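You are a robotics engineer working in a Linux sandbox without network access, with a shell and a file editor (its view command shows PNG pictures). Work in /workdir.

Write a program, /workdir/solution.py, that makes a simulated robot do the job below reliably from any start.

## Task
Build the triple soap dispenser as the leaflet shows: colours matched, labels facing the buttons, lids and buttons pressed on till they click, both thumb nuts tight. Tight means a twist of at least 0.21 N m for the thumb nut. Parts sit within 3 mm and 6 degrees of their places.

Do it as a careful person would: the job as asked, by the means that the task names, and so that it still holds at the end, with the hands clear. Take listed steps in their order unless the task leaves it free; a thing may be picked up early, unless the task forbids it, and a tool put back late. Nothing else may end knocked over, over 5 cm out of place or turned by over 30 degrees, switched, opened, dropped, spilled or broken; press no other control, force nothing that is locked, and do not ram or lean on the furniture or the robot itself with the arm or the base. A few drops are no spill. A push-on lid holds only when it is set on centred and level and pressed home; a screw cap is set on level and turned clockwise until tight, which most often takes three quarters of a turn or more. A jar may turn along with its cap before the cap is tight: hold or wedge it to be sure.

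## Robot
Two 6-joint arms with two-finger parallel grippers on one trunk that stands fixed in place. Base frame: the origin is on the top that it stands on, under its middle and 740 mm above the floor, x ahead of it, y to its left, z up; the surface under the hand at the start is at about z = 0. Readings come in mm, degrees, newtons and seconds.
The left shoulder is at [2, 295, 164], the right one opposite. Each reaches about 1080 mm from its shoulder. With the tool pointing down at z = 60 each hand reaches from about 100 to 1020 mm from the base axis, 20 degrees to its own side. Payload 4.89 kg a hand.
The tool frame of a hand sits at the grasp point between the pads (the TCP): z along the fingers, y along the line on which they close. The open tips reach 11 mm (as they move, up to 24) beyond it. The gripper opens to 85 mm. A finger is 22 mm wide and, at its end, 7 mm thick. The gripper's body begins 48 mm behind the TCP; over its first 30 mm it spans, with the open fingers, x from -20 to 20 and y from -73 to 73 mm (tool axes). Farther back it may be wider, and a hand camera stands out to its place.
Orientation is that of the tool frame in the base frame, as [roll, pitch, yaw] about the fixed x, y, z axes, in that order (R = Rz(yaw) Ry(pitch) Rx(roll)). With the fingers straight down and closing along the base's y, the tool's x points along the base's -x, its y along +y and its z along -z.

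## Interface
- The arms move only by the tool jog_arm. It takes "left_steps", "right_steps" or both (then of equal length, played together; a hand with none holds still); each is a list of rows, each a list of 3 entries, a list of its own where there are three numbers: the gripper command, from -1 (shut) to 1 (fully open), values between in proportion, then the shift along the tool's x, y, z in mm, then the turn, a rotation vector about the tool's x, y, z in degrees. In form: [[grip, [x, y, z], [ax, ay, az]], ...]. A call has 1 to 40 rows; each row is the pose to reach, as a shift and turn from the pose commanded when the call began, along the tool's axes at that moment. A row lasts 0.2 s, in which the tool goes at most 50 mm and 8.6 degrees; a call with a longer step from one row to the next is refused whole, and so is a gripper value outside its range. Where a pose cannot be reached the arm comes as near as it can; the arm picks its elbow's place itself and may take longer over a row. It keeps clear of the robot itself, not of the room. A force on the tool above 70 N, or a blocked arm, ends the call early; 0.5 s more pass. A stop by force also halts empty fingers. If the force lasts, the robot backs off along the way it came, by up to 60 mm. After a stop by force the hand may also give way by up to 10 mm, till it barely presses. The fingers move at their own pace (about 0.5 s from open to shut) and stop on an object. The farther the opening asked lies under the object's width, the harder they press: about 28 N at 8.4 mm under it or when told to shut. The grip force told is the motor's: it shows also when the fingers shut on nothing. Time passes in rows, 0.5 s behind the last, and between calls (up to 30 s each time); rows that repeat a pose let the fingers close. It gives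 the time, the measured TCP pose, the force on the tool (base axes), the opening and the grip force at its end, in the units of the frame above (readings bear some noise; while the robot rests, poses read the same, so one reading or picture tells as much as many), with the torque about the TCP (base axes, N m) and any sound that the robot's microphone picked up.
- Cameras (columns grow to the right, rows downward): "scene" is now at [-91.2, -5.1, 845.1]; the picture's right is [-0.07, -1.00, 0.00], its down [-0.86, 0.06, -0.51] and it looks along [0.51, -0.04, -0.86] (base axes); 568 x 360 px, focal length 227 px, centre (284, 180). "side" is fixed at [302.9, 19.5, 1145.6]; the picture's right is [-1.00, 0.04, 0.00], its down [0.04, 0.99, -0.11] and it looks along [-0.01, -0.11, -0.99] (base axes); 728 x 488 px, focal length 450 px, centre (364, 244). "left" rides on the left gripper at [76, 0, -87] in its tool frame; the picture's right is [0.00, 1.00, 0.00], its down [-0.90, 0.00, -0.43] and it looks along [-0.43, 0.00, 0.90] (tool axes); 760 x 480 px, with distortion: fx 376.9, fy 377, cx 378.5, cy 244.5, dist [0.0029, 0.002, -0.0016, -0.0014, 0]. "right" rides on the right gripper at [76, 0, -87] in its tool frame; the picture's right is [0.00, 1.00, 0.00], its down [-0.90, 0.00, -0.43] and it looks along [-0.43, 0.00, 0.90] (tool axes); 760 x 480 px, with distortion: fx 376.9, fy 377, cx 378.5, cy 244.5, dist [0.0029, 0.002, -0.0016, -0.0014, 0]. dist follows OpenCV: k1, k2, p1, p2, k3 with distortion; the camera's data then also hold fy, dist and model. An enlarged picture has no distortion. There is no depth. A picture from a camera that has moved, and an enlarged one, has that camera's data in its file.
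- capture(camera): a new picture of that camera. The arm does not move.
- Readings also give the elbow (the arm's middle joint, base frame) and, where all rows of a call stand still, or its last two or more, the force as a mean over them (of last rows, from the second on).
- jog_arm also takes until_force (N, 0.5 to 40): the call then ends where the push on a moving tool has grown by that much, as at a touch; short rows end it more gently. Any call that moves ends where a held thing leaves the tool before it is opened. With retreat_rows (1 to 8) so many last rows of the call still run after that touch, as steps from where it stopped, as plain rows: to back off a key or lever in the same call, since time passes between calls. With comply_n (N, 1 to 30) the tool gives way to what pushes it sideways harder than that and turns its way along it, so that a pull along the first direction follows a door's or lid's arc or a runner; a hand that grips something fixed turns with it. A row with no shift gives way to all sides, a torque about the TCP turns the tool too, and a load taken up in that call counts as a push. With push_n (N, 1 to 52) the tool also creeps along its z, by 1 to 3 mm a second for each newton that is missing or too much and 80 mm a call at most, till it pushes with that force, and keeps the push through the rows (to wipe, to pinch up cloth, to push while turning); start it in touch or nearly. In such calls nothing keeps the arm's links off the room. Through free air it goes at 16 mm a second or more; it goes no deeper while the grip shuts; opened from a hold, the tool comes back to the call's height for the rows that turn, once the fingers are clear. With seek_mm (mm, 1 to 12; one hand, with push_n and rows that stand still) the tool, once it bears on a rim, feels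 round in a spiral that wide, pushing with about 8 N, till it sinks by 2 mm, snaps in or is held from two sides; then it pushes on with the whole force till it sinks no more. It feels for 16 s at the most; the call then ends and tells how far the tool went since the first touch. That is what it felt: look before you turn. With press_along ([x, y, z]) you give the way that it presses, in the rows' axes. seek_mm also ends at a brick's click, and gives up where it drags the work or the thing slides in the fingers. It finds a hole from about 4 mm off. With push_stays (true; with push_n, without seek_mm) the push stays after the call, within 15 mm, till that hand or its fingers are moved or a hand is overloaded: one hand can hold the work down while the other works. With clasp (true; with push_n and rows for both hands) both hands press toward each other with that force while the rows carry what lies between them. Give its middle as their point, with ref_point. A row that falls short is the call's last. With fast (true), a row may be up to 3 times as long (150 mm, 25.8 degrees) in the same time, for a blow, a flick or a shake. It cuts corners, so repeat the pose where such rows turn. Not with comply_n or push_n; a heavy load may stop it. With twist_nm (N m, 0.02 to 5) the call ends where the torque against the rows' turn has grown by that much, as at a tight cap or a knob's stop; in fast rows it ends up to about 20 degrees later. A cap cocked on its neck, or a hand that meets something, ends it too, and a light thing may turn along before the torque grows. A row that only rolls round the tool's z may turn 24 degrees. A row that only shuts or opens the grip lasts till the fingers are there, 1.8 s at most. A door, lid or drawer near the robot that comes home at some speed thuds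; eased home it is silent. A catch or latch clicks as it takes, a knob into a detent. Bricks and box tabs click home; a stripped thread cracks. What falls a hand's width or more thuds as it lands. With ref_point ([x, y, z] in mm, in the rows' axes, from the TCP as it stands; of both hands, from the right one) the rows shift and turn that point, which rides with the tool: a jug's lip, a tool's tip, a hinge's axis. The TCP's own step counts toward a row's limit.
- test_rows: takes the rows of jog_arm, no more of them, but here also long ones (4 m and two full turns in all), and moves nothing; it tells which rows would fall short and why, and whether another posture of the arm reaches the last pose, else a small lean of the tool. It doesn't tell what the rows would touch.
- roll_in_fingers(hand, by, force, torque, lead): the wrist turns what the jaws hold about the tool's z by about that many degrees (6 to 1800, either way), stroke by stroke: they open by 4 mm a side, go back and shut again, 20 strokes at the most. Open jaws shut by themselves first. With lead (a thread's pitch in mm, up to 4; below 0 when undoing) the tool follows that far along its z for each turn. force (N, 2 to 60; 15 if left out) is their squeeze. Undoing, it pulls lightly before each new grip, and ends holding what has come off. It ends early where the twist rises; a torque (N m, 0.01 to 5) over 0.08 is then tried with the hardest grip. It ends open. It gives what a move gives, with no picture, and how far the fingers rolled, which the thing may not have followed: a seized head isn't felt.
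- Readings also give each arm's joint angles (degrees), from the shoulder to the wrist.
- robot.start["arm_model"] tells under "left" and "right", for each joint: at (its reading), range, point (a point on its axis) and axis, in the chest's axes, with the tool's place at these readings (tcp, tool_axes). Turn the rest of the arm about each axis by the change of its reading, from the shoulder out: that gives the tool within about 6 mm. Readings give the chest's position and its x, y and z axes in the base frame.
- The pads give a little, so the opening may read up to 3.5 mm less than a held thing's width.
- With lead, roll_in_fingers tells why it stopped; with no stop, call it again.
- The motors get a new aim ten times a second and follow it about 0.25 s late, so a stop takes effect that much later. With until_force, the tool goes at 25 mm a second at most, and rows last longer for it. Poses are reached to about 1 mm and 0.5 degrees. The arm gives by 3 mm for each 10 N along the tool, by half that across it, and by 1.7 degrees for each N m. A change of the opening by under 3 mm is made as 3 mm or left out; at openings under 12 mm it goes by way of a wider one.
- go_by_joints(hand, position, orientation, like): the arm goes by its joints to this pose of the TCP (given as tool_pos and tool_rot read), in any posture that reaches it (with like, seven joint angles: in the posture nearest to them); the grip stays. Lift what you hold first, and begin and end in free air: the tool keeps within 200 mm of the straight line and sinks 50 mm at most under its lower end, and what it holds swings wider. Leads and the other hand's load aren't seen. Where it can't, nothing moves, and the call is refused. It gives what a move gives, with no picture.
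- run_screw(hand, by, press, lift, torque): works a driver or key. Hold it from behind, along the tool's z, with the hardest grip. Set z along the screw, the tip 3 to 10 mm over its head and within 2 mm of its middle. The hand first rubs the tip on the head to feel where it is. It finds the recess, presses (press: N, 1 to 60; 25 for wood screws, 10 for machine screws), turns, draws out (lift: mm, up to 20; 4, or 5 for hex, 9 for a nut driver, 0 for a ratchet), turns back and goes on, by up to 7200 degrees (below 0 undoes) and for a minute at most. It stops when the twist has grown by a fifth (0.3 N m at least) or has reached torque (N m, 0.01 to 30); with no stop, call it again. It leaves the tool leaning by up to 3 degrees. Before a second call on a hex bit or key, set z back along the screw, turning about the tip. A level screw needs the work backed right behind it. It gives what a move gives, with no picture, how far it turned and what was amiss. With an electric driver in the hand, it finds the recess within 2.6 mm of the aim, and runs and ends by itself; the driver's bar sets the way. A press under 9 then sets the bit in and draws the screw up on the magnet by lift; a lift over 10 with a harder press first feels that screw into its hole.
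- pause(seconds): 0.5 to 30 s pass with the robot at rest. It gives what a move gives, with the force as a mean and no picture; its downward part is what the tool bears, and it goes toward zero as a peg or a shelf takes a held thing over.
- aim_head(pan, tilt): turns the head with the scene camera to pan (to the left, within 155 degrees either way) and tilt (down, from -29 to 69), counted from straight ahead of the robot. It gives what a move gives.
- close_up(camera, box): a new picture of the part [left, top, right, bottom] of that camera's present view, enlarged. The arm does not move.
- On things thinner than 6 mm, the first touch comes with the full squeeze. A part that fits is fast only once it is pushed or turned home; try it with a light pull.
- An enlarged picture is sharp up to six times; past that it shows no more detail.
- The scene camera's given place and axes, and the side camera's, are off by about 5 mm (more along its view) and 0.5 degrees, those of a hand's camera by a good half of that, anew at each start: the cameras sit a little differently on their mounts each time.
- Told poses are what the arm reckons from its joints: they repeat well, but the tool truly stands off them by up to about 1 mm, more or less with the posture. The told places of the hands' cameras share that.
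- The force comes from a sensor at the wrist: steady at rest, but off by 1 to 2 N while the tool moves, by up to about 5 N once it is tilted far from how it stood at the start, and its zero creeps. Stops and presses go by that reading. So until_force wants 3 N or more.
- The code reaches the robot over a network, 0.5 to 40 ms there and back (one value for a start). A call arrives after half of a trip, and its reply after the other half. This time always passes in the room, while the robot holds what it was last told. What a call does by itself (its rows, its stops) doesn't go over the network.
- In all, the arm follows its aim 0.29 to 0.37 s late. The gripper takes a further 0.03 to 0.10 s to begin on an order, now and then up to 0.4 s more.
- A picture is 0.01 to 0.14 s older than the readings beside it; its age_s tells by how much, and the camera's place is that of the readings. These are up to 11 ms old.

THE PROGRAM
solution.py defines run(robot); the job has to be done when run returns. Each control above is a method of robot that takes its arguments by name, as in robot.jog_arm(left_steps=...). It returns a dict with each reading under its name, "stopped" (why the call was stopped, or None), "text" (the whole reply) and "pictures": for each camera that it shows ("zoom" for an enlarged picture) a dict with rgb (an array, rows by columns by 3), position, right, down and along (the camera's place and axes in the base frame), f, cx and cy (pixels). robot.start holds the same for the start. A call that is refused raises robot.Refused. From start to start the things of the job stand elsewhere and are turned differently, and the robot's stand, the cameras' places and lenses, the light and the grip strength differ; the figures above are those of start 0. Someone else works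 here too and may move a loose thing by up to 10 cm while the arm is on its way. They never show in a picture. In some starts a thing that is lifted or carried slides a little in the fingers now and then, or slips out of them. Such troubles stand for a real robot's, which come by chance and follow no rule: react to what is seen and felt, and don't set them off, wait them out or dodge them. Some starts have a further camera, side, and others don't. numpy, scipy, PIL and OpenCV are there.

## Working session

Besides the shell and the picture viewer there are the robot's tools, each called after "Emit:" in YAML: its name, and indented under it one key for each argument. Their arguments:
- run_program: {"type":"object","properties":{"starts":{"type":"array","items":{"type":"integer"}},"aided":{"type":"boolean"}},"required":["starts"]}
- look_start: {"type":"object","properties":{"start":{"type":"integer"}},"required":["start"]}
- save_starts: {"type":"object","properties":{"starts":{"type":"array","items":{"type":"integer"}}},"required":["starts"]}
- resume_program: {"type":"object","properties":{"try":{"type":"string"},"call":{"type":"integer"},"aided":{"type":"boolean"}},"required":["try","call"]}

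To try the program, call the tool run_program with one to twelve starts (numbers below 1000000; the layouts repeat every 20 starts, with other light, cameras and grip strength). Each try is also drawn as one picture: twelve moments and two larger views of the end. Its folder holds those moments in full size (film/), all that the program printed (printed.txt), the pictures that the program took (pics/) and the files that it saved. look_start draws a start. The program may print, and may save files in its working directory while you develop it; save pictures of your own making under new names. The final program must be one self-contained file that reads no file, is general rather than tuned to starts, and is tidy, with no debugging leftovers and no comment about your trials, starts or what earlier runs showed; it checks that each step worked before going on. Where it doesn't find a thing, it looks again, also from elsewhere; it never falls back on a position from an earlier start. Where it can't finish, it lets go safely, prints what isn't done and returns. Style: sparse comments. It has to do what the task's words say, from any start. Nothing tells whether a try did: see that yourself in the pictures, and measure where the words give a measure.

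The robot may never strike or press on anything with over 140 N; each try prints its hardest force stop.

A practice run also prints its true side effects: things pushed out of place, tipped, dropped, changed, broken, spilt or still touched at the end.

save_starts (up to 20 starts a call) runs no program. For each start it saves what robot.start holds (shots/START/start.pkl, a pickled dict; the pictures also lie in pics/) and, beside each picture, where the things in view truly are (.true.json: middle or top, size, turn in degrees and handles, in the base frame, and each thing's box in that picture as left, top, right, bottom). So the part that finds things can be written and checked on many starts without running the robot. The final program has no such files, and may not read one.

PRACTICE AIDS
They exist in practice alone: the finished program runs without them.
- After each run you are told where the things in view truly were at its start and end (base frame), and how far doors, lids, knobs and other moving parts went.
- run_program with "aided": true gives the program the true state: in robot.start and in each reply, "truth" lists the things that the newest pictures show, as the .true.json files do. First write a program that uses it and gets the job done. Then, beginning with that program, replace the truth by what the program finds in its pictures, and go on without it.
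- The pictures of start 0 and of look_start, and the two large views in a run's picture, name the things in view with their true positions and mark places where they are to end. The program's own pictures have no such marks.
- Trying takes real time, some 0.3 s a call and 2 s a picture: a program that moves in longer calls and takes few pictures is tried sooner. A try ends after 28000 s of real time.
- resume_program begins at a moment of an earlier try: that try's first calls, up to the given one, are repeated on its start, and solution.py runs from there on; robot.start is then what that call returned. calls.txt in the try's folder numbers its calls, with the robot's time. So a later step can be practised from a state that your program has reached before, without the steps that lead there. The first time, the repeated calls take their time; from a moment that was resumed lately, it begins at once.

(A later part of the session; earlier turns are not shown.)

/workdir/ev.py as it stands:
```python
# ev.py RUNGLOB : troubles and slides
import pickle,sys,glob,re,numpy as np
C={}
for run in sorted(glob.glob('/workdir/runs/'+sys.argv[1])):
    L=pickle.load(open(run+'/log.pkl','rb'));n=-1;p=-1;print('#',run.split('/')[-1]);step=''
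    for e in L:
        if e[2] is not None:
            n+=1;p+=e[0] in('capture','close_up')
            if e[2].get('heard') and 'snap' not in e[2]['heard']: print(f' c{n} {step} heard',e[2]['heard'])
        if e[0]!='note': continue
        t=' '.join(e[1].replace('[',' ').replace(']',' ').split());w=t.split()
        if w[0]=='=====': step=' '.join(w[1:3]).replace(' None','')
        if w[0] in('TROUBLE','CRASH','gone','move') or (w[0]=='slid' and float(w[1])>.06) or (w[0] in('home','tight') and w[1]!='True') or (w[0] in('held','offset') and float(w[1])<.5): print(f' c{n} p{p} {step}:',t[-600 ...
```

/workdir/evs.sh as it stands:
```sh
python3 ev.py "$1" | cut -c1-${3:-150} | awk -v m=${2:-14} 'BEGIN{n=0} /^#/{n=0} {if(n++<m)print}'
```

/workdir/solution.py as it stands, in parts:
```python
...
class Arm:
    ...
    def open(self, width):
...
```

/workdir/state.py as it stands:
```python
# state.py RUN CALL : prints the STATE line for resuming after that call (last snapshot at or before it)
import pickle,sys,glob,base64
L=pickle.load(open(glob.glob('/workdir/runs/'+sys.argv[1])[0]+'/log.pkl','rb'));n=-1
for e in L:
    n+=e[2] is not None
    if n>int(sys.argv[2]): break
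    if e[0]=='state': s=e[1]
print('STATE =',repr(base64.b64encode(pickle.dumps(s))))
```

Emit:
run_program:
  starts: [161,162,157,143,144,145,146,147,148,149,150,151]
  aided: true

```text
start 161: the program ran to its end; ended at 1245 s after 891 calls; force stops 0; side effects: none; picture: runs/025_start161/film.png
truly, at the start (base frame, mm): dispenser frame middle [345.0, -36.0, 97.0], turned -14.0 degrees; dispenser nozzle middle [374.0, 414.0, 26.0], turned -93.0 degrees; rubber valve middle [289.0, 418.0, 20.0], turned -93.0 degrees; soap tank middle [469.0, 323.0, 40.0], turned -93.0 degrees; dispenser nozzle middle [370.0, 328.0, 26.0], turned -93.0 degrees; rubber valve middle [285.0, 332.0, 20.0], turned -93.0 degrees; soap tank middle [465.0, 237.0, 40.0], turned -93.0 degrees; dispenser nozzle middle [365.0, 242.0, 26.0], turned -93.0 degrees; rubber valve middle [280.0, 246.0, 20.0], turned -93.0 degrees; soap tank middle [474.0, 409.0, 40.0], turned -93.0 degrees; lock bar middle [487.0, -344.0, 17.0], turned -88.0 degrees; tank lid middle [415.0, -433.0, 16.0], turned -88.0 degrees; push button middle [338.0, -437.0, 17.0], turned -88.0 degrees; tank lid middle [408.0, -262.0, 16.0], turned -88.0 degrees; push button middle [335.0, -351.0, 17.0], turned -88.0 degrees; tank lid middle [412.0, -347.0, 16.0], turned -88.0 degrees
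truly, at the end (base frame, mm): dispenser frame middle [345.0, -36.0, 97.0], turned -14.0 degrees; dispenser nozzle middle [277.0, -19.0, 72.0], turned 177.0 degrees; rubber valve middle [277.0, -19.0, 93.0], turned 44.0 degrees; soap tank middle [277.0, -19.0, 114.0], turned -14.0 degrees; dispenser nozzle middle [412.0, -54.0, 72.0], turned 103.0 degrees; rubber valve middle [412.0, -55.0, 92.0], turned -166.0 degrees; soap tank middle [344.0, -36.0, 114.0], turned -14.0 degrees; dispenser nozzle middle [344.0, -37.0, 72.0], turned -137.0 degrees; rubber valve middle [344.0, -37.0, 92.0], turned -122.0 degrees; soap tank middle [412.0, -54.0, 114.0], turned -14.0 degrees; lock bar middle [344.0, -36.0, 173.0], turned -14.0 degrees; tank lid middle [277.0, -19.0, 156.0], turned -104.0 degrees; push button middle [265.0, -65.0, 91.0], turned -14.0 degrees; tank lid middle [344.0, -36.0, 156.0], turned -14.0 degrees; push button middle [333.0, -82.0, 91.0], turned -14.0 degrees; tank lid middle [412.0, -54.0, 156.0], turned -104.0 degrees
done 18
real 2872 cpu 180

start 162: the program ran to its end; ended at 1333 s after 970 calls; force stops 0; side effects: none; picture: runs/025_start162/film.png
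truly, at the start (base frame, mm): dispenser frame middle [334.0, 3.0, 97.0], turned 103.0 degrees; dispenser nozzle middle [358.0, 387.0, 26.0], turned -89.0 degrees; rubber valve middle [273.0, 386.0, 20.0], turned -89.0 degrees; soap tank middle [460.0, 303.0, 40.0], turned -89.0 degrees; dispenser nozzle middle [360.0, 301.0, 26.0], turned -89.0 degrees; rubber valve middle [275.0, 300.0, 20.0], turned -89.0 degrees; soap tank middle [461.0, 217.0, 40.0], turned -89.0 degrees; dispenser nozzle middle [361.0, 215.0, 26.0], turned -89.0 degrees; rubber valve middle [276.0, 214.0, 20.0], turned -89.0 degrees; soap tank middle [458.0, 389.0, 40.0], turned -89.0 degrees; lock bar middle [461.0, -317.0, 17.0], turned -93.0 degrees; tank lid middle [381.0, -399.0, 16.0], turned -93.0 degrees; push button middle [305.0, -395.0, 17.0], turned -93.0 degrees; tank lid middle [390.0, -227.0, 16.0], turned -93.0 degrees; push button middle [309.0, -309.0, 17.0], turned -93.0 degrees; tank lid middle [386.0, -313.0, 16.0], turned -93.0 degrees
truly, at the end (base frame, mm): dispenser frame middle [334.0, 3.0, 97.0], turned 103.0 degrees; rubber valve middle [334.0, 2.0, 92.0], turned 180.0 degrees; soap tank middle [350.0, -65.0, 114.0], turned 104.0 degrees; dispenser nozzle middle [317.0, 71.0, 72.0], turned -121.0 degrees; soap tank middle [333.0, 2.0, 114.0], turned 103.0 degrees; dispenser nozzle middle [333.0, 3.0, 72.0], turned -107.0 degrees; rubber valve middle [317.0, 71.0, 92.0], turned 0.0 degrees; soap tank middle [317.0, 70.0, 114.0], turned 103.0 degrees; lock bar middle [334.0, 2.0, 173.0], turned 104.0 degrees; tank lid middle [350.0, -65.0, 156.0], turned 14.0 degrees; push button middle [396.0, -55.0, 91.0], turned 103.0 degrees; tank lid middle [333.0,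 2.0, 156.0], turned -77.0 degrees; push button middle [379.0, 14.0, 91.0], turned 104.0 degrees; tank lid middle [317.0, 70.0, 156.0], turned 13.0 degrees; push button middle [363.0, 82.0, 91.0], turned 103.0 degrees; thumb nut middle [308.0, 112.0, 185.0], turned 0.0 degrees
done 18
real 3266 cpu 188

start 157: the program ran to its end; ended at 1320 s after 908 calls; force stops 0; side effects: none; picture: runs/025_start157/film.png
truly, at the start (base frame, mm): dispenser frame middle [295.0, -21.0, 97.0], turned -85.0 degrees; dispenser nozzle middle [291.0, 388.0, 26.0], turned -90.0 degrees; rubber valve middle [206.0, 389.0, 20.0], turned -90.0 degrees; soap tank middle [391.0, 302.0, 40.0], turned -90.0 degrees; dispenser nozzle middle [291.0, 302.0, 26.0], turned -90.0 degrees; rubber valve middle [206.0, 303.0, 20.0], turned -90.0 degrees; soap tank middle [390.0, 216.0, 40.0], turned -90.0 degrees; dispenser nozzle middle [290.0, 216.0, 26.0], turned -90.0 degrees; rubber valve middle [205.0, 217.0, 20.0], turned -90.0 degrees; soap tank middle [391.0, 388.0, 40.0], turned -90.0 degrees; lock bar middle [434.0, -332.0, 17.0], turned -87.0 degrees; tank lid middle [364.0, -422.0, 16.0], turned -87.0 degrees; push button middle [287.0, -427.0, 17.0], turned -87.0 degrees; tank lid middle [354.0, -250.0, 16.0], turned -87.0 degrees; push button middle [282.0, -341.0, 17.0], turned -87.0 degrees; tank lid middle [359.0, -336.0, 16.0], turned -87.0 degrees
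truly, at the end (base frame, mm): dispenser frame middle [295.0, -21.0, 97.0], turned -85.0 degrees; dispenser nozzle middle [288.0, 49.0, 72.0], turned -26.0 degrees; rubber valve middle [294.0, -21.0, 92.0], turned -86.0 degrees; soap tank middle [289.0, 49.0, 114.0], turned -85.0 degrees; dispenser nozzle middle [301.0, -90.0, 72.0], turned -129.0 degrees; rubber valve middle [289.0, 49.0, 94.0], turned -115.0 degrees; soap tank middle [295.0, -21.0, 114.0], turned -85.0 degrees; dispenser nozzle middle [295.0, -20.0, 72.0], turned -115.0 degrees; rubber valve middle [301.0, -90.0, 93.0], turned -130.0 degrees; soap tank middle [302.0, -90.0, 114.0], turned -85.0 degrees; lock bar middle [295.0, -22.0, 173.0], turned 95.0 degrees; tank lid middle [289.0, 49.0, 156.0], turned 5.0 degrees; push button middle [242.0, 45.0, 91.0], turned 95.0 degrees; tank lid middle [295.0, -21.0, 156.0], turned -85.0 degrees; push button middle [248.0, -25.0, 91.0], turned 95.0 degrees; tank lid middle [302.0, -90.0, 156.0], turned 5.0 degrees
done 18
real 3135 cpu 197

start 143: the program ran to its end; ended at 1213 s after 832 calls; force stops 0; side effects: none; picture: runs/025_start143/film.png
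truly, at the start (base frame, mm): dispenser frame middle [370.0, 19.0, 97.0], turned 33.0 degrees; dispenser nozzle middle [359.0, 389.0, 26.0], turned -93.0 degrees; rubber valve middle [274.0, 394.0, 20.0], turned -93.0 degrees; soap tank middle [454.0, 298.0, 40.0], turned -93.0 degrees; dispenser nozzle middle [354.0, 303.0, 26.0], turned -93.0 degrees; rubber valve middle [270.0, 308.0, 20.0], turned -93.0 degrees; soap tank middle [450.0, 212.0, 40.0], turned -93.0 degrees; dispenser nozzle middle [350.0, 218.0, 26.0], turned -93.0 degrees; rubber valve middle [265.0, 222.0, 20.0], turned -93.0 degrees; soap tank middle [459.0, 384.0, 40.0], turned -93.0 degrees; lock bar middle [481.0, -290.0, 17.0], turned -82.0 degrees; tank lid middle [418.0, -385.0, 16.0], turned -82.0 degrees; push button middle [342.0, -395.0, 17.0], turned -82.0 degrees; tank lid middle [396.0, -214.0, 16.0], turned -82.0 degrees; push button middle [331.0, -310.0, 17.0], turned -82.0 degrees; tank lid middle [407.0, -300.0, 16.0], turned -82.0 degrees
truly, at the end (base frame, mm): dispenser frame middle [370.0, 19.0, 97.0], turned 33.0 degrees; dispenser nozzle middle [310.0, -19.0, 72.0], turned 151.0 degrees; rubber valve middle [428.0, 57.0, 92.0], turned 121.0 degrees; soap tank middle [311.0, -20.0, 114.0], turned 33.0 degrees; dispenser nozzle middle [428.0, 57.0, 72.0], turned -106.0 degrees; rubber valve middle [311.0, -20.0, 92.0], turned 165.0 degrees; soap tank middle [370.0, 19.0, 114.0], turned 33.0 degrees; dispenser nozzle middle [369.0, 19.0, 72.0], turned -90.0 degrees; rubber valve middle [370.0, 19.0, 92.0], turned -120.0 degrees; soap tank middle [429.0, 57.0, 114.0], turned 33.0 degrees; lock bar middle [369.0, 19.0, 173.0], turned 33.0 degrees; tank lid middle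 [311.0, -20.0, 156.0], turned -57.0 degrees; push button middle [337.0, -59.0, 91.0], turned 33.0 degrees; tank lid middle [370.0, 19.0, 156.0], turned -57.0 degrees; push button middle [395.0, -21.0, 91.0], turned 33.0 degrees; tank lid middle [429.0, 57.0, 156.0], turned -57.0 degrees
done 18
real 2914 cpu 175

start 144: the program ran to its end; ended at 1253 s after 875 calls; force stops 0; side effects: none; picture: runs/025_start144/film.png
truly, at the start (base frame, mm): dispenser frame middle [416.0, -34.0, 97.0], turned -95.0 degrees; dispenser nozzle middle [353.0, 373.0, 26.0], turned -100.0 degrees; rubber valve middle [270.0, 387.0, 20.0], turned -100.0 degrees; soap tank middle [437.0, 270.0, 40.0], turned -100.0 degrees; dispenser nozzle middle [338.0, 288.0, 26.0], turned -100.0 degrees; rubber valve middle [255.0, 303.0, 20.0], turned -100.0 degrees; soap tank middle [422.0, 186.0, 40.0], turned -100.0 degrees; dispenser nozzle middle [323.0, 203.0, 26.0], turned -100.0 degrees; rubber valve middle [240.0, 218.0, 20.0], turned -100.0 degrees; soap tank middle [452.0, 355.0, 40.0], turned -100.0 degrees; lock bar middle [472.0, -384.0, 17.0], turned -100.0 degrees; tank lid middle [384.0, -456.0, 16.0], turned -100.0 degrees; push button middle [308.0, -443.0, 17.0], turned -100.0 degrees; tank lid middle [413.0, -286.0, 16.0], turned -100.0 degrees; push button middle [322.0, -358.0, 17.0], turned -100.0 degrees; tank lid middle [398.0, -371.0, 16.0], turned -100.0 degrees
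truly, at the end (base frame, mm): dispenser frame middle [415.0, -34.0, 97.0], turned -95.0 degrees; dispenser nozzle middle [421.0, 36.0, 72.0], turned -66.0 degrees; rubber valve middle [415.0, -34.0, 91.0], turned -90.0 degrees; soap tank middle [421.0, 35.0, 114.0], turned -93.0 degrees; dispenser nozzle middle [409.0, -104.0, 72.0], turned -60.0 degrees; rubber valve middle [421.0, 35.0, 92.0], turned -135.0 degrees; soap tank middle [415.0, -34.0, 114.0], turned -95.0 degrees; dispenser nozzle middle [415.0, -34.0, 72.0], turned -135.0 degrees; rubber valve middle [409.0, -105.0, 92.0], turned -60.0 degrees; soap tank middle [409.0, -104.0, 114.0], turned -95.0 degrees; lock bar middle [416.0, -35.0, 173.0], turned 85.0 degrees; tank lid middle [421.0, 35.0, 156.0], turned -3.0 degrees; push button middle [374.0, 40.0, 91.0], turned -95.0 degrees; tank lid middle [415.0, -34.0, 156.0], turned -95.0 degrees; push button middle [368.0, -30.0, 91.0], turned -95.0 degrees; tank lid middle [409.0, -104.0, 156.0], turned -5.0 degrees
done 18
real 3013 cpu 185

start 145: the program ran to its end; ended at 1352 s after 923 calls; force stops 0; side effects: none; picture: runs/025_start145/film.png
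truly, at the start (base frame, mm): dispenser frame middle [323.0, -40.0, 97.0], turned -17.0 degrees; dispenser nozzle middle [298.0, 370.0, 26.0], turned -88.0 degrees; rubber valve middle [213.0, 368.0, 20.0], turned -88.0 degrees; soap tank middle [400.0, 287.0, 40.0], turned -88.0 degrees; dispenser nozzle middle [300.0, 284.0, 26.0], turned -88.0 degrees; rubber valve middle [215.0, 282.0, 20.0], turned -88.0 degrees; soap tank middle [403.0, 201.0, 40.0], turned -88.0 degrees; dispenser nozzle middle [303.0, 198.0, 26.0], turned -88.0 degrees; rubber valve middle [218.0, 196.0, 20.0], turned -88.0 degrees; soap tank middle [398.0, 373.0, 40.0], turned -88.0 degrees; lock bar middle [443.0, -341.0, 17.0], turned -88.0 degrees; tank lid middle [372.0, -430.0, 16.0], turned -88.0 degrees; push button middle [295.0, -433.0, 17.0], turned -88.0 degrees; tank lid middle [365.0, -258.0, 16.0], turned -88.0 degrees; push button middle [291.0, -347.0, 17.0], turned -88.0 degrees; tank lid middle [368.0, -344.0, 16.0], turned -88.0 degrees
truly, at the end (base frame, mm): dispenser frame middle [323.0, -40.0, 97.0], turned -17.0 degrees; dispenser nozzle middle [256.0, -19.0, 72.0], turned -137.0 degrees; rubber valve middle [323.0, -40.0, 92.0], turned -62.0 degrees; soap tank middle [256.0, -19.0, 114.0], turned -17.0 degrees; dispenser nozzle middle [390.0, -61.0, 72.0], turned -151.0 degrees; rubber valve middle [390.0, -61.0, 92.0], turned 151.0 degrees; soap tank middle [323.0, -40.0, 114.0], turned -17.0 degrees; dispenser nozzle middle [323.0, -40.0, 72.0], turned -136.0 degrees; rubber valve middle [256.0, -19.0, 92.0], turned 135.0 degrees; soap tank middle [390.0, -60.0, 114.0], turned -17.0 degrees; lock bar middle [322.0, -40.0, 173.0], turned -17.0 degrees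; tank lid middle [256.0, -19.0, 156.0], turned -107.0 degrees; push button middle [242.0, -64.0, 91.0], turned 163.0 degrees; tank lid middle [323.0, -40.0, 156.0], turned -17.0 degrees; push button middle [309.0, -85.0, 91.0], turned 163.0 degrees; tank lid middle [390.0, -60.0, 156.0], turned -107.0 degrees
done 18
real 3254 cpu 206

start 146: the program ran to its end; ended at 1264 s after 885 calls; force stops 0; side effects: none; picture: runs/025_start146/film.png
truly, at the start (base frame, mm): dispenser frame middle [356.0, -60.0, 97.0], turned 85.0 degrees; dispenser nozzle middle [302.0, 359.0, 26.0], turned -95.0 degrees; rubber valve middle [218.0, 366.0, 20.0], turned -95.0 degrees; soap tank middle [394.0, 264.0, 40.0], turned -95.0 degrees; dispenser nozzle middle [295.0, 273.0, 26.0], turned -95.0 degrees; rubber valve middle [210.0, 281.0, 20.0], turned -95.0 degrees; soap tank middle [387.0, 179.0, 40.0], turned -95.0 degrees; dispenser nozzle middle [287.0, 187.0, 26.0], turned -95.0 degrees; soap tank middle [402.0, 350.0, 40.0], turned -95.0 degrees; lock bar middle [429.0, -347.0, 17.0], turned -87.0 degrees; tank lid middle [359.0, -437.0, 16.0], turned -87.0 degrees; push button middle [283.0, -441.0, 17.0], turned -87.0 degrees; tank lid middle [350.0, -265.0, 16.0], turned -87.0 degrees; push button middle [278.0, -355.0, 17.0], turned -87.0 degrees; tank lid middle [355.0, -351.0, 16.0], turned -87.0 degrees; push button middle [273.0, -269.0, 17.0], turned -87.0 degrees
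truly, at the end (base frame, mm): dispenser frame middle [356.0, -60.0, 97.0], turned 85.0 degrees; soap tank middle [350.0, -129.0, 114.0], turned 85.0 degrees; dispenser nozzle middle [356.0, -60.0, 72.0], turned -145.0 degrees; rubber valve middle [362.0, 10.0, 92.0], turned -115.0 degrees; soap tank middle [356.0, -59.0, 114.0], turned 85.0 degrees; dispenser nozzle middle [362.0, 10.0, 72.0], turned -116.0 degrees; rubber valve middle [357.0, -60.0, 92.0], turned 169.0 degrees; soap tank middle [362.0, 10.0, 114.0], turned 85.0 degrees; lock bar middle [357.0, -61.0, 173.0], turned 85.0 degrees; tank lid middle [350.0, -129.0, 156.0], turned -5.0 degrees; push button middle [397.0, -134.0, 91.0], turned -95.0 degrees; tank lid middle [356.0, -59.0, 156.0], turned -95.0 degrees; push button middle [403.0, -64.0, 91.0], turned -95.0 degrees; tank lid middle [362.0, 10.0, 156.0], turned -5.0 degrees; push button middle [409.0, 6.0, 91.0], turned 85.0 degrees; thumb nut middle [366.0, 52.0, 185.0], turned -90.0 degrees
done 18
real 3179 cpu 187

start 147: the program ran to its end; ended at 1337 s after 906 calls; force stops 0; side effects: none; picture: runs/025_start147/film.png
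truly, at the start (base frame, mm): dispenser frame middle [324.0, -25.0, 97.0], turned 172.0 degrees; dispenser nozzle middle [291.0, 375.0, 26.0], turned -87.0 degrees; rubber valve middle [206.0, 371.0, 20.0], turned -87.0 degrees; soap tank middle [396.0, 295.0, 40.0], turned -87.0 degrees; dispenser nozzle middle [296.0, 290.0, 26.0], turned -87.0 degrees; rubber valve middle [211.0, 285.0, 20.0], turned -87.0 degrees; soap tank middle [401.0, 209.0, 40.0], turned -87.0 degrees; dispenser nozzle middle [301.0, 204.0, 26.0], turned -87.0 degrees; soap tank middle [391.0, 381.0, 40.0], turned -87.0 degrees; lock bar middle [438.0, -301.0, 17.0], turned -91.0 degrees; tank lid middle [362.0, -386.0, 16.0], turned -91.0 degrees; push button middle [285.0, -386.0, 17.0], turned -91.0 degrees; tank lid middle [364.0, -214.0, 16.0], turned -91.0 degrees; push button middle [286.0, -300.0, 17.0], turned -91.0 degrees; tank lid middle [363.0, -300.0, 16.0], turned -91.0 degrees; push button middle [287.0, -214.0, 17.0], turned -91.0 degrees
truly, at the end (base frame, mm): dispenser frame middle [324.0, -26.0, 97.0], turned 172.0 degrees; dispenser nozzle middle [393.0, -35.0, 72.0], turned 159.0 degrees; rubber valve middle [255.0, -16.0, 92.0], turned -21.0 degrees; soap tank middle [394.0, -36.0, 114.0], turned 172.0 degrees; dispenser nozzle middle [255.0, -16.0, 72.0], turned -139.0 degrees; rubber valve middle [394.0, -35.0, 92.0], turned 161.0 degrees; soap tank middle [324.0, -26.0, 114.0], turned 172.0 degrees; dispenser nozzle middle [324.0, -26.0, 72.0], turned -123.0 degrees; rubber valve middle [324.0, -26.0, 92.0], turned -139.0 degrees; soap tank middle [255.0, -16.0, 114.0], turned 172.0 degrees; lock bar middle [325.0, -26.0, 173.0], turned -8.0 degrees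; tank lid middle [394.0, -36.0, 156.0], turned -98.0 degrees; push button middle [400.0, 11.0, 91.0], turned 172.0 degrees; tank lid middle [324.0, -26.0, 156.0], turned -98.0 degrees; push button middle [331.0, 21.0, 91.0], turned 172.0 degrees; tank lid middle [255.0, -16.0, 156.0], turned -98.0 degrees
done 18
real 3122 cpu 202

start 148: the program ran to its end; ended at 1209 s after 853 calls; force stops 0; side effects: none; picture: runs/025_start148/film.png
truly, at the start (base frame, mm): dispenser frame middle [350.0, -31.0, 97.0], turned -159.0 degrees; dispenser nozzle middle [353.0, 348.0, 26.0], turned -94.0 degrees; rubber valve middle [268.0, 355.0, 20.0], turned -94.0 degrees; soap tank middle [446.0, 255.0, 40.0], turned -94.0 degrees; dispenser nozzle middle [346.0, 263.0, 26.0], turned -94.0 degrees; rubber valve middle [261.0, 269.0, 20.0], turned -94.0 degrees; soap tank middle [439.0, 169.0, 40.0], turned -94.0 degrees; dispenser nozzle middle [339.0, 177.0, 26.0], turned -94.0 degrees; rubber valve middle [255.0, 183.0, 20.0], turned -94.0 degrees; soap tank middle [452.0, 341.0, 40.0], turned -94.0 degrees; lock bar middle [464.0, -297.0, 17.0], turned -86.0 degrees; tank lid middle [395.0, -388.0, 16.0], turned -86.0 degrees; push button middle [318.0, -393.0, 17.0], turned -86.0 degrees; tank lid middle [383.0, -216.0, 16.0], turned -86.0 degrees; push button middle [313.0, -308.0, 17.0], turned -86.0 degrees; tank lid middle [389.0, -302.0, 16.0], turned -86.0 degrees
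truly, at the end (base frame, mm): dispenser frame middle [350.0, -32.0, 97.0], turned -159.0 degrees; dispenser nozzle middle [350.0, -33.0, 72.0], turned -133.0 degrees; rubber valve middle [350.0, -33.0, 92.0], turned -165.0 degrees; soap tank middle [416.0, -8.0, 114.0], turned -159.0 degrees; dispenser nozzle middle [284.0, -57.0, 72.0], turned -118.0 degrees; rubber valve middle [285.0, -57.0, 93.0], turned 136.0 degrees; soap tank middle [351.0, -33.0, 114.0], turned -159.0 degrees; dispenser nozzle middle [415.0, -8.0, 72.0], turned -104.0 degrees; rubber valve middle [416.0, -8.0, 92.0], turned -74.0 degrees; soap tank middle [285.0, -57.0, 114.0], turned -159.0 degrees; lock bar middle [351.0, -33.0, 173.0], turned 21.0 degrees; tank lid middle [416.0, -8.0, 156.0], turned -69.0 degrees; push button middle [399.0, 36.0, 91.0], turned -159.0 degrees; tank lid middle [351.0, -33.0, 156.0], turned -69.0 degrees; push button middle [333.0, 12.0, 91.0], turned -159.0 degrees; tank lid middle [285.0, -57.0, 156.0], turned -69.0 degrees
done 18
real 2966 cpu 173

start 149: the program ran to its end; ended at 1253 s after 867 calls; force stops 0; side effects: none; picture: runs/025_start149/film.png
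truly, at the start (base frame, mm): dispenser frame middle [368.0, -38.0, 97.0], turned 34.0 degrees; dispenser nozzle middle [369.0, 369.0, 26.0], turned -100.0 degrees; rubber valve middle [286.0, 383.0, 20.0], turned -100.0 degrees; soap tank middle [453.0, 267.0, 40.0], turned -100.0 degrees; dispenser nozzle middle [355.0, 284.0, 26.0], turned -100.0 degrees; rubber valve middle [271.0, 299.0, 20.0], turned -100.0 degrees; soap tank middle [438.0, 182.0, 40.0], turned -100.0 degrees; dispenser nozzle middle [340.0, 199.0, 26.0], turned -100.0 degrees; rubber valve middle [256.0, 214.0, 20.0], turned -100.0 degrees; soap tank middle [468.0, 351.0, 40.0], turned -100.0 degrees; lock bar middle [456.0, -336.0, 17.0], turned -87.0 degrees; tank lid middle [385.0, -426.0, 16.0], turned -87.0 degrees; push button middle [308.0, -429.0, 17.0], turned -87.0 degrees; tank lid middle [377.0, -254.0, 16.0], turned -87.0 degrees; push button middle [304.0, -343.0, 17.0], turned -87.0 degrees; tank lid middle [381.0, -340.0, 16.0], turned -87.0 degrees
truly, at the end (base frame, mm): dispenser frame middle [368.0, -38.0, 97.0], turned 34.0 degrees; rubber valve middle [426.0, 1.0, 92.0], turned -96.0 degrees; soap tank middle [310.0, -78.0, 114.0], turned 35.0 degrees; dispenser nozzle middle [425.0, 1.0, 72.0], turned -110.0 degrees; rubber valve middle [310.0, -79.0, 92.0], turned 160.0 degrees; soap tank middle [368.0, -39.0, 114.0], turned 34.0 degrees; dispenser nozzle middle [368.0, -38.0, 72.0], turned -95.0 degrees; rubber valve middle [368.0, -39.0, 92.0], turned -140.0 degrees; soap tank middle [426.0, 0.0, 114.0], turned 35.0 degrees; lock bar middle [368.0, -39.0, 173.0], turned 34.0 degrees; tank lid middle [310.0, -78.0, 156.0], turned -55.0 degrees; push button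 middle [337.0, -117.0, 91.0], turned 34.0 degrees; tank lid middle [368.0, -39.0, 156.0], turned -56.0 degrees; push button middle [394.0, -77.0, 91.0], turned 34.0 degrees; tank lid middle [426.0, 0.0, 156.0], turned -56.0 degrees; push button middle [452.0, -38.0, 91.0], turned 34.0 degrees
done 18
real 2996 cpu 175

start 150: the program ran to its end; ended at 1335 s after 897 calls; force stops 0; side effects: none; picture: runs/025_start150/film.png
truly, at the start (base frame, mm): dispenser frame middle [297.0, -18.0, 97.0], turned -169.0 degrees; dispenser nozzle middle [291.0, 426.0, 26.0], turned -95.0 degrees; rubber valve middle [206.0, 433.0, 20.0], turned -95.0 degrees; soap tank middle [383.0, 331.0, 40.0], turned -95.0 degrees; dispenser nozzle middle [283.0, 340.0, 26.0], turned -95.0 degrees; rubber valve middle [198.0, 347.0, 20.0], turned -95.0 degrees; soap tank middle [375.0, 245.0, 40.0], turned -95.0 degrees; dispenser nozzle middle [276.0, 254.0, 26.0], turned -95.0 degrees; rubber valve middle [191.0, 262.0, 20.0], turned -95.0 degrees; soap tank middle [390.0, 417.0, 40.0], turned -95.0 degrees; lock bar middle [413.0, -311.0, 17.0], turned -90.0 degrees; tank lid middle [337.0, -397.0, 16.0], turned -90.0 degrees; push button middle [260.0, -396.0, 17.0], turned -90.0 degrees; tank lid middle [338.0, -225.0, 16.0], turned -90.0 degrees; push button middle [261.0, -310.0, 17.0], turned -90.0 degrees; tank lid middle [338.0, -311.0, 16.0], turned -90.0 degrees
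truly, at the end (base frame, mm): dispenser frame middle [297.0, -18.0, 97.0], turned -169.0 degrees; dispenser nozzle middle [365.0, -4.0, 72.0], turned 159.0 degrees; rubber valve middle [365.0, -5.0, 93.0], turned 170.0 degrees; soap tank middle [365.0, -4.0, 114.0], turned -169.0 degrees; dispenser nozzle middle [297.0, -18.0, 72.0], turned -98.0 degrees; rubber valve middle [228.0, -32.0, 92.0], turned -9.0 degrees; soap tank middle [297.0, -18.0, 114.0], turned -168.0 degrees; dispenser nozzle middle [227.0, -32.0, 72.0], turned -109.0 degrees; rubber valve middle [297.0, -18.0, 92.0], turned -83.0 degrees; soap tank middle [228.0, -32.0, 114.0], turned -168.0 degrees; lock bar middle [296.0, -19.0, 173.0], turned 12.0 degrees; tank lid middle [365.0, -4.0, 156.0], turned -79.0 degrees; push button middle [356.0, 42.0, 91.0], turned 11.0 degrees; tank lid middle [297.0, -18.0, 156.0], turned -78.0 degrees; push button middle [287.0, 28.0, 91.0], turned 11.0 degrees; tank lid middle [228.0, -32.0, 156.0], turned -79.0 degrees
done 18
real 3161 cpu 196

start 151: the program ran to its end; ended at 1266 s after 889 calls; force stops 0; side effects: none; picture: runs/025_start151/film.png
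truly, at the start (base frame, mm): dispenser frame middle [346.0, -4.0, 97.0], turned -16.0 degrees; dispenser nozzle middle [322.0, 380.0, 26.0], turned -82.0 degrees; rubber valve middle [238.0, 369.0, 20.0], turned -82.0 degrees; soap tank middle [432.0, 309.0, 40.0], turned -82.0 degrees; dispenser nozzle middle [333.0, 295.0, 26.0], turned -82.0 degrees; rubber valve middle [249.0, 284.0, 20.0], turned -82.0 degrees; soap tank middle [444.0, 223.0, 40.0], turned -82.0 degrees; dispenser nozzle middle [345.0, 210.0, 26.0], turned -82.0 degrees; rubber valve middle [261.0, 199.0, 20.0], turned -82.0 degrees; soap tank middle [421.0, 394.0, 40.0], turned -82.0 degrees; lock bar middle [464.0, -295.0, 17.0], turned -76.0 degrees; tank lid middle [413.0, -397.0, 16.0], turned -76.0 degrees; push button middle [339.0, -416.0, 17.0], turned -76.0 degrees; tank lid middle [370.0, -231.0, 16.0], turned -76.0 degrees; push button middle [317.0, -333.0, 17.0], turned -76.0 degrees; tank lid middle [392.0, -314.0, 16.0], turned -76.0 degrees
truly, at the end (base frame, mm): dispenser frame middle [346.0, -5.0, 97.0], turned -15.0 degrees; dispenser nozzle middle [278.0, 15.0, 72.0], turned -158.0 degrees; rubber valve middle [279.0, 14.0, 92.0], turned -69.0 degrees; soap tank middle [278.0, 14.0, 114.0], turned -15.0 degrees; dispenser nozzle middle [413.0, -23.0, 72.0], turned -142.0 degrees; rubber valve middle [346.0, -4.0, 92.0], turned -98.0 degrees; soap tank middle [346.0, -4.0, 114.0], turned -15.0 degrees; dispenser nozzle middle [346.0, -4.0, 72.0], turned -129.0 degrees; rubber valve middle [413.0, -23.0, 92.0], turned -114.0 degrees; soap tank middle [413.0, -22.0, 114.0], turned -15.0 degrees; lock bar middle [347.0, -4.0, 173.0], turned -15.0 degrees; tank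 lid middle [278.0, 14.0, 156.0], turned -105.0 degrees; push button middle [266.0, -31.0, 91.0], turned -15.0 degrees; tank lid middle [346.0, -4.0, 156.0], turned -15.0 degrees; push button middle [334.0, -50.0, 91.0], turned -15.0 degrees; tank lid middle [413.0, -22.0, 156.0], turned -105.0 degrees
done 18
real 2946 cpu 194
```

```bash
cd /workdir && sh evs.sh '025*' 16 | grep -v 'move nut [-0-9. ]* -\?[01]\.[0-9]*$'; ls -d runs/*/pics | wc -l
```

```text
# 025_start143
# 025_start144
 c347 p74 lid yellow: held 0.35 0.46 0.01 37.75 moved -0.02 -0. -0.03 0. -0.03 -0.03
# 025_start145
 c486 p97 button red: TROUBLE the grip missed
# 025_start146
# 025_start147
 c446 p90 button yellow: TROUBLE it is not where it was
# 025_start148
# 025_start149
# 025_start150
 c246 p48 tank yellow: TROUBLE it is not where it was
# 025_start151
 c479 p96 button red: TROUBLE it is not where it was
# 025_start157
 c382 p78 lid red: TROUBLE the grip missed
# 025_start161
 c286 p58 tank red: TROUBLE the grip missed
# 025_start162
 c294 p64 tank blue: TROUBLE it is not where it was
12
```

```bash
cd /workdir && cat mk.sh && ./mk.sh final && wc -l solution.py && grep -n "note(\|#D\|LOG\|open(\|truth" solution.py; python3 -c "import ast;ast.parse(open('solution.py').read())"; diff -r src bak_025 && echo same
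```

```text
#!/bin/bash
# mk.sh dev | final | resume RUN CALL [extra.py]
cd /workdir
if [ "$1" = final ]; then cat src/[a-y]_*.py | grep -v '#D$' > solution.py; else cat src/[a-z]_*.py > solution.py; fi
if [ "$1" = resume ]; then python3 state.py $2 $3 >> solution.py; [ -n "$4" ] && cat $4 >> solution.py; fi
[ "$1" = dev ] && [ -n "$2" ] && cat $2 >> solution.py
python3 -c "import ast;ast.parse(open('solution.py').read())"
1756 solution.py
916:    def open(self, width):
1481:        arm.open(0)
1483:            arm.open(move.width + GAPE)
1499:        arm.open(arm.span + GAPE)
1607:            arm.open(0)
1609:                arm.open(wide)
1649:            arm.open(wide)
1682:            self.arm.open(85)
same
```

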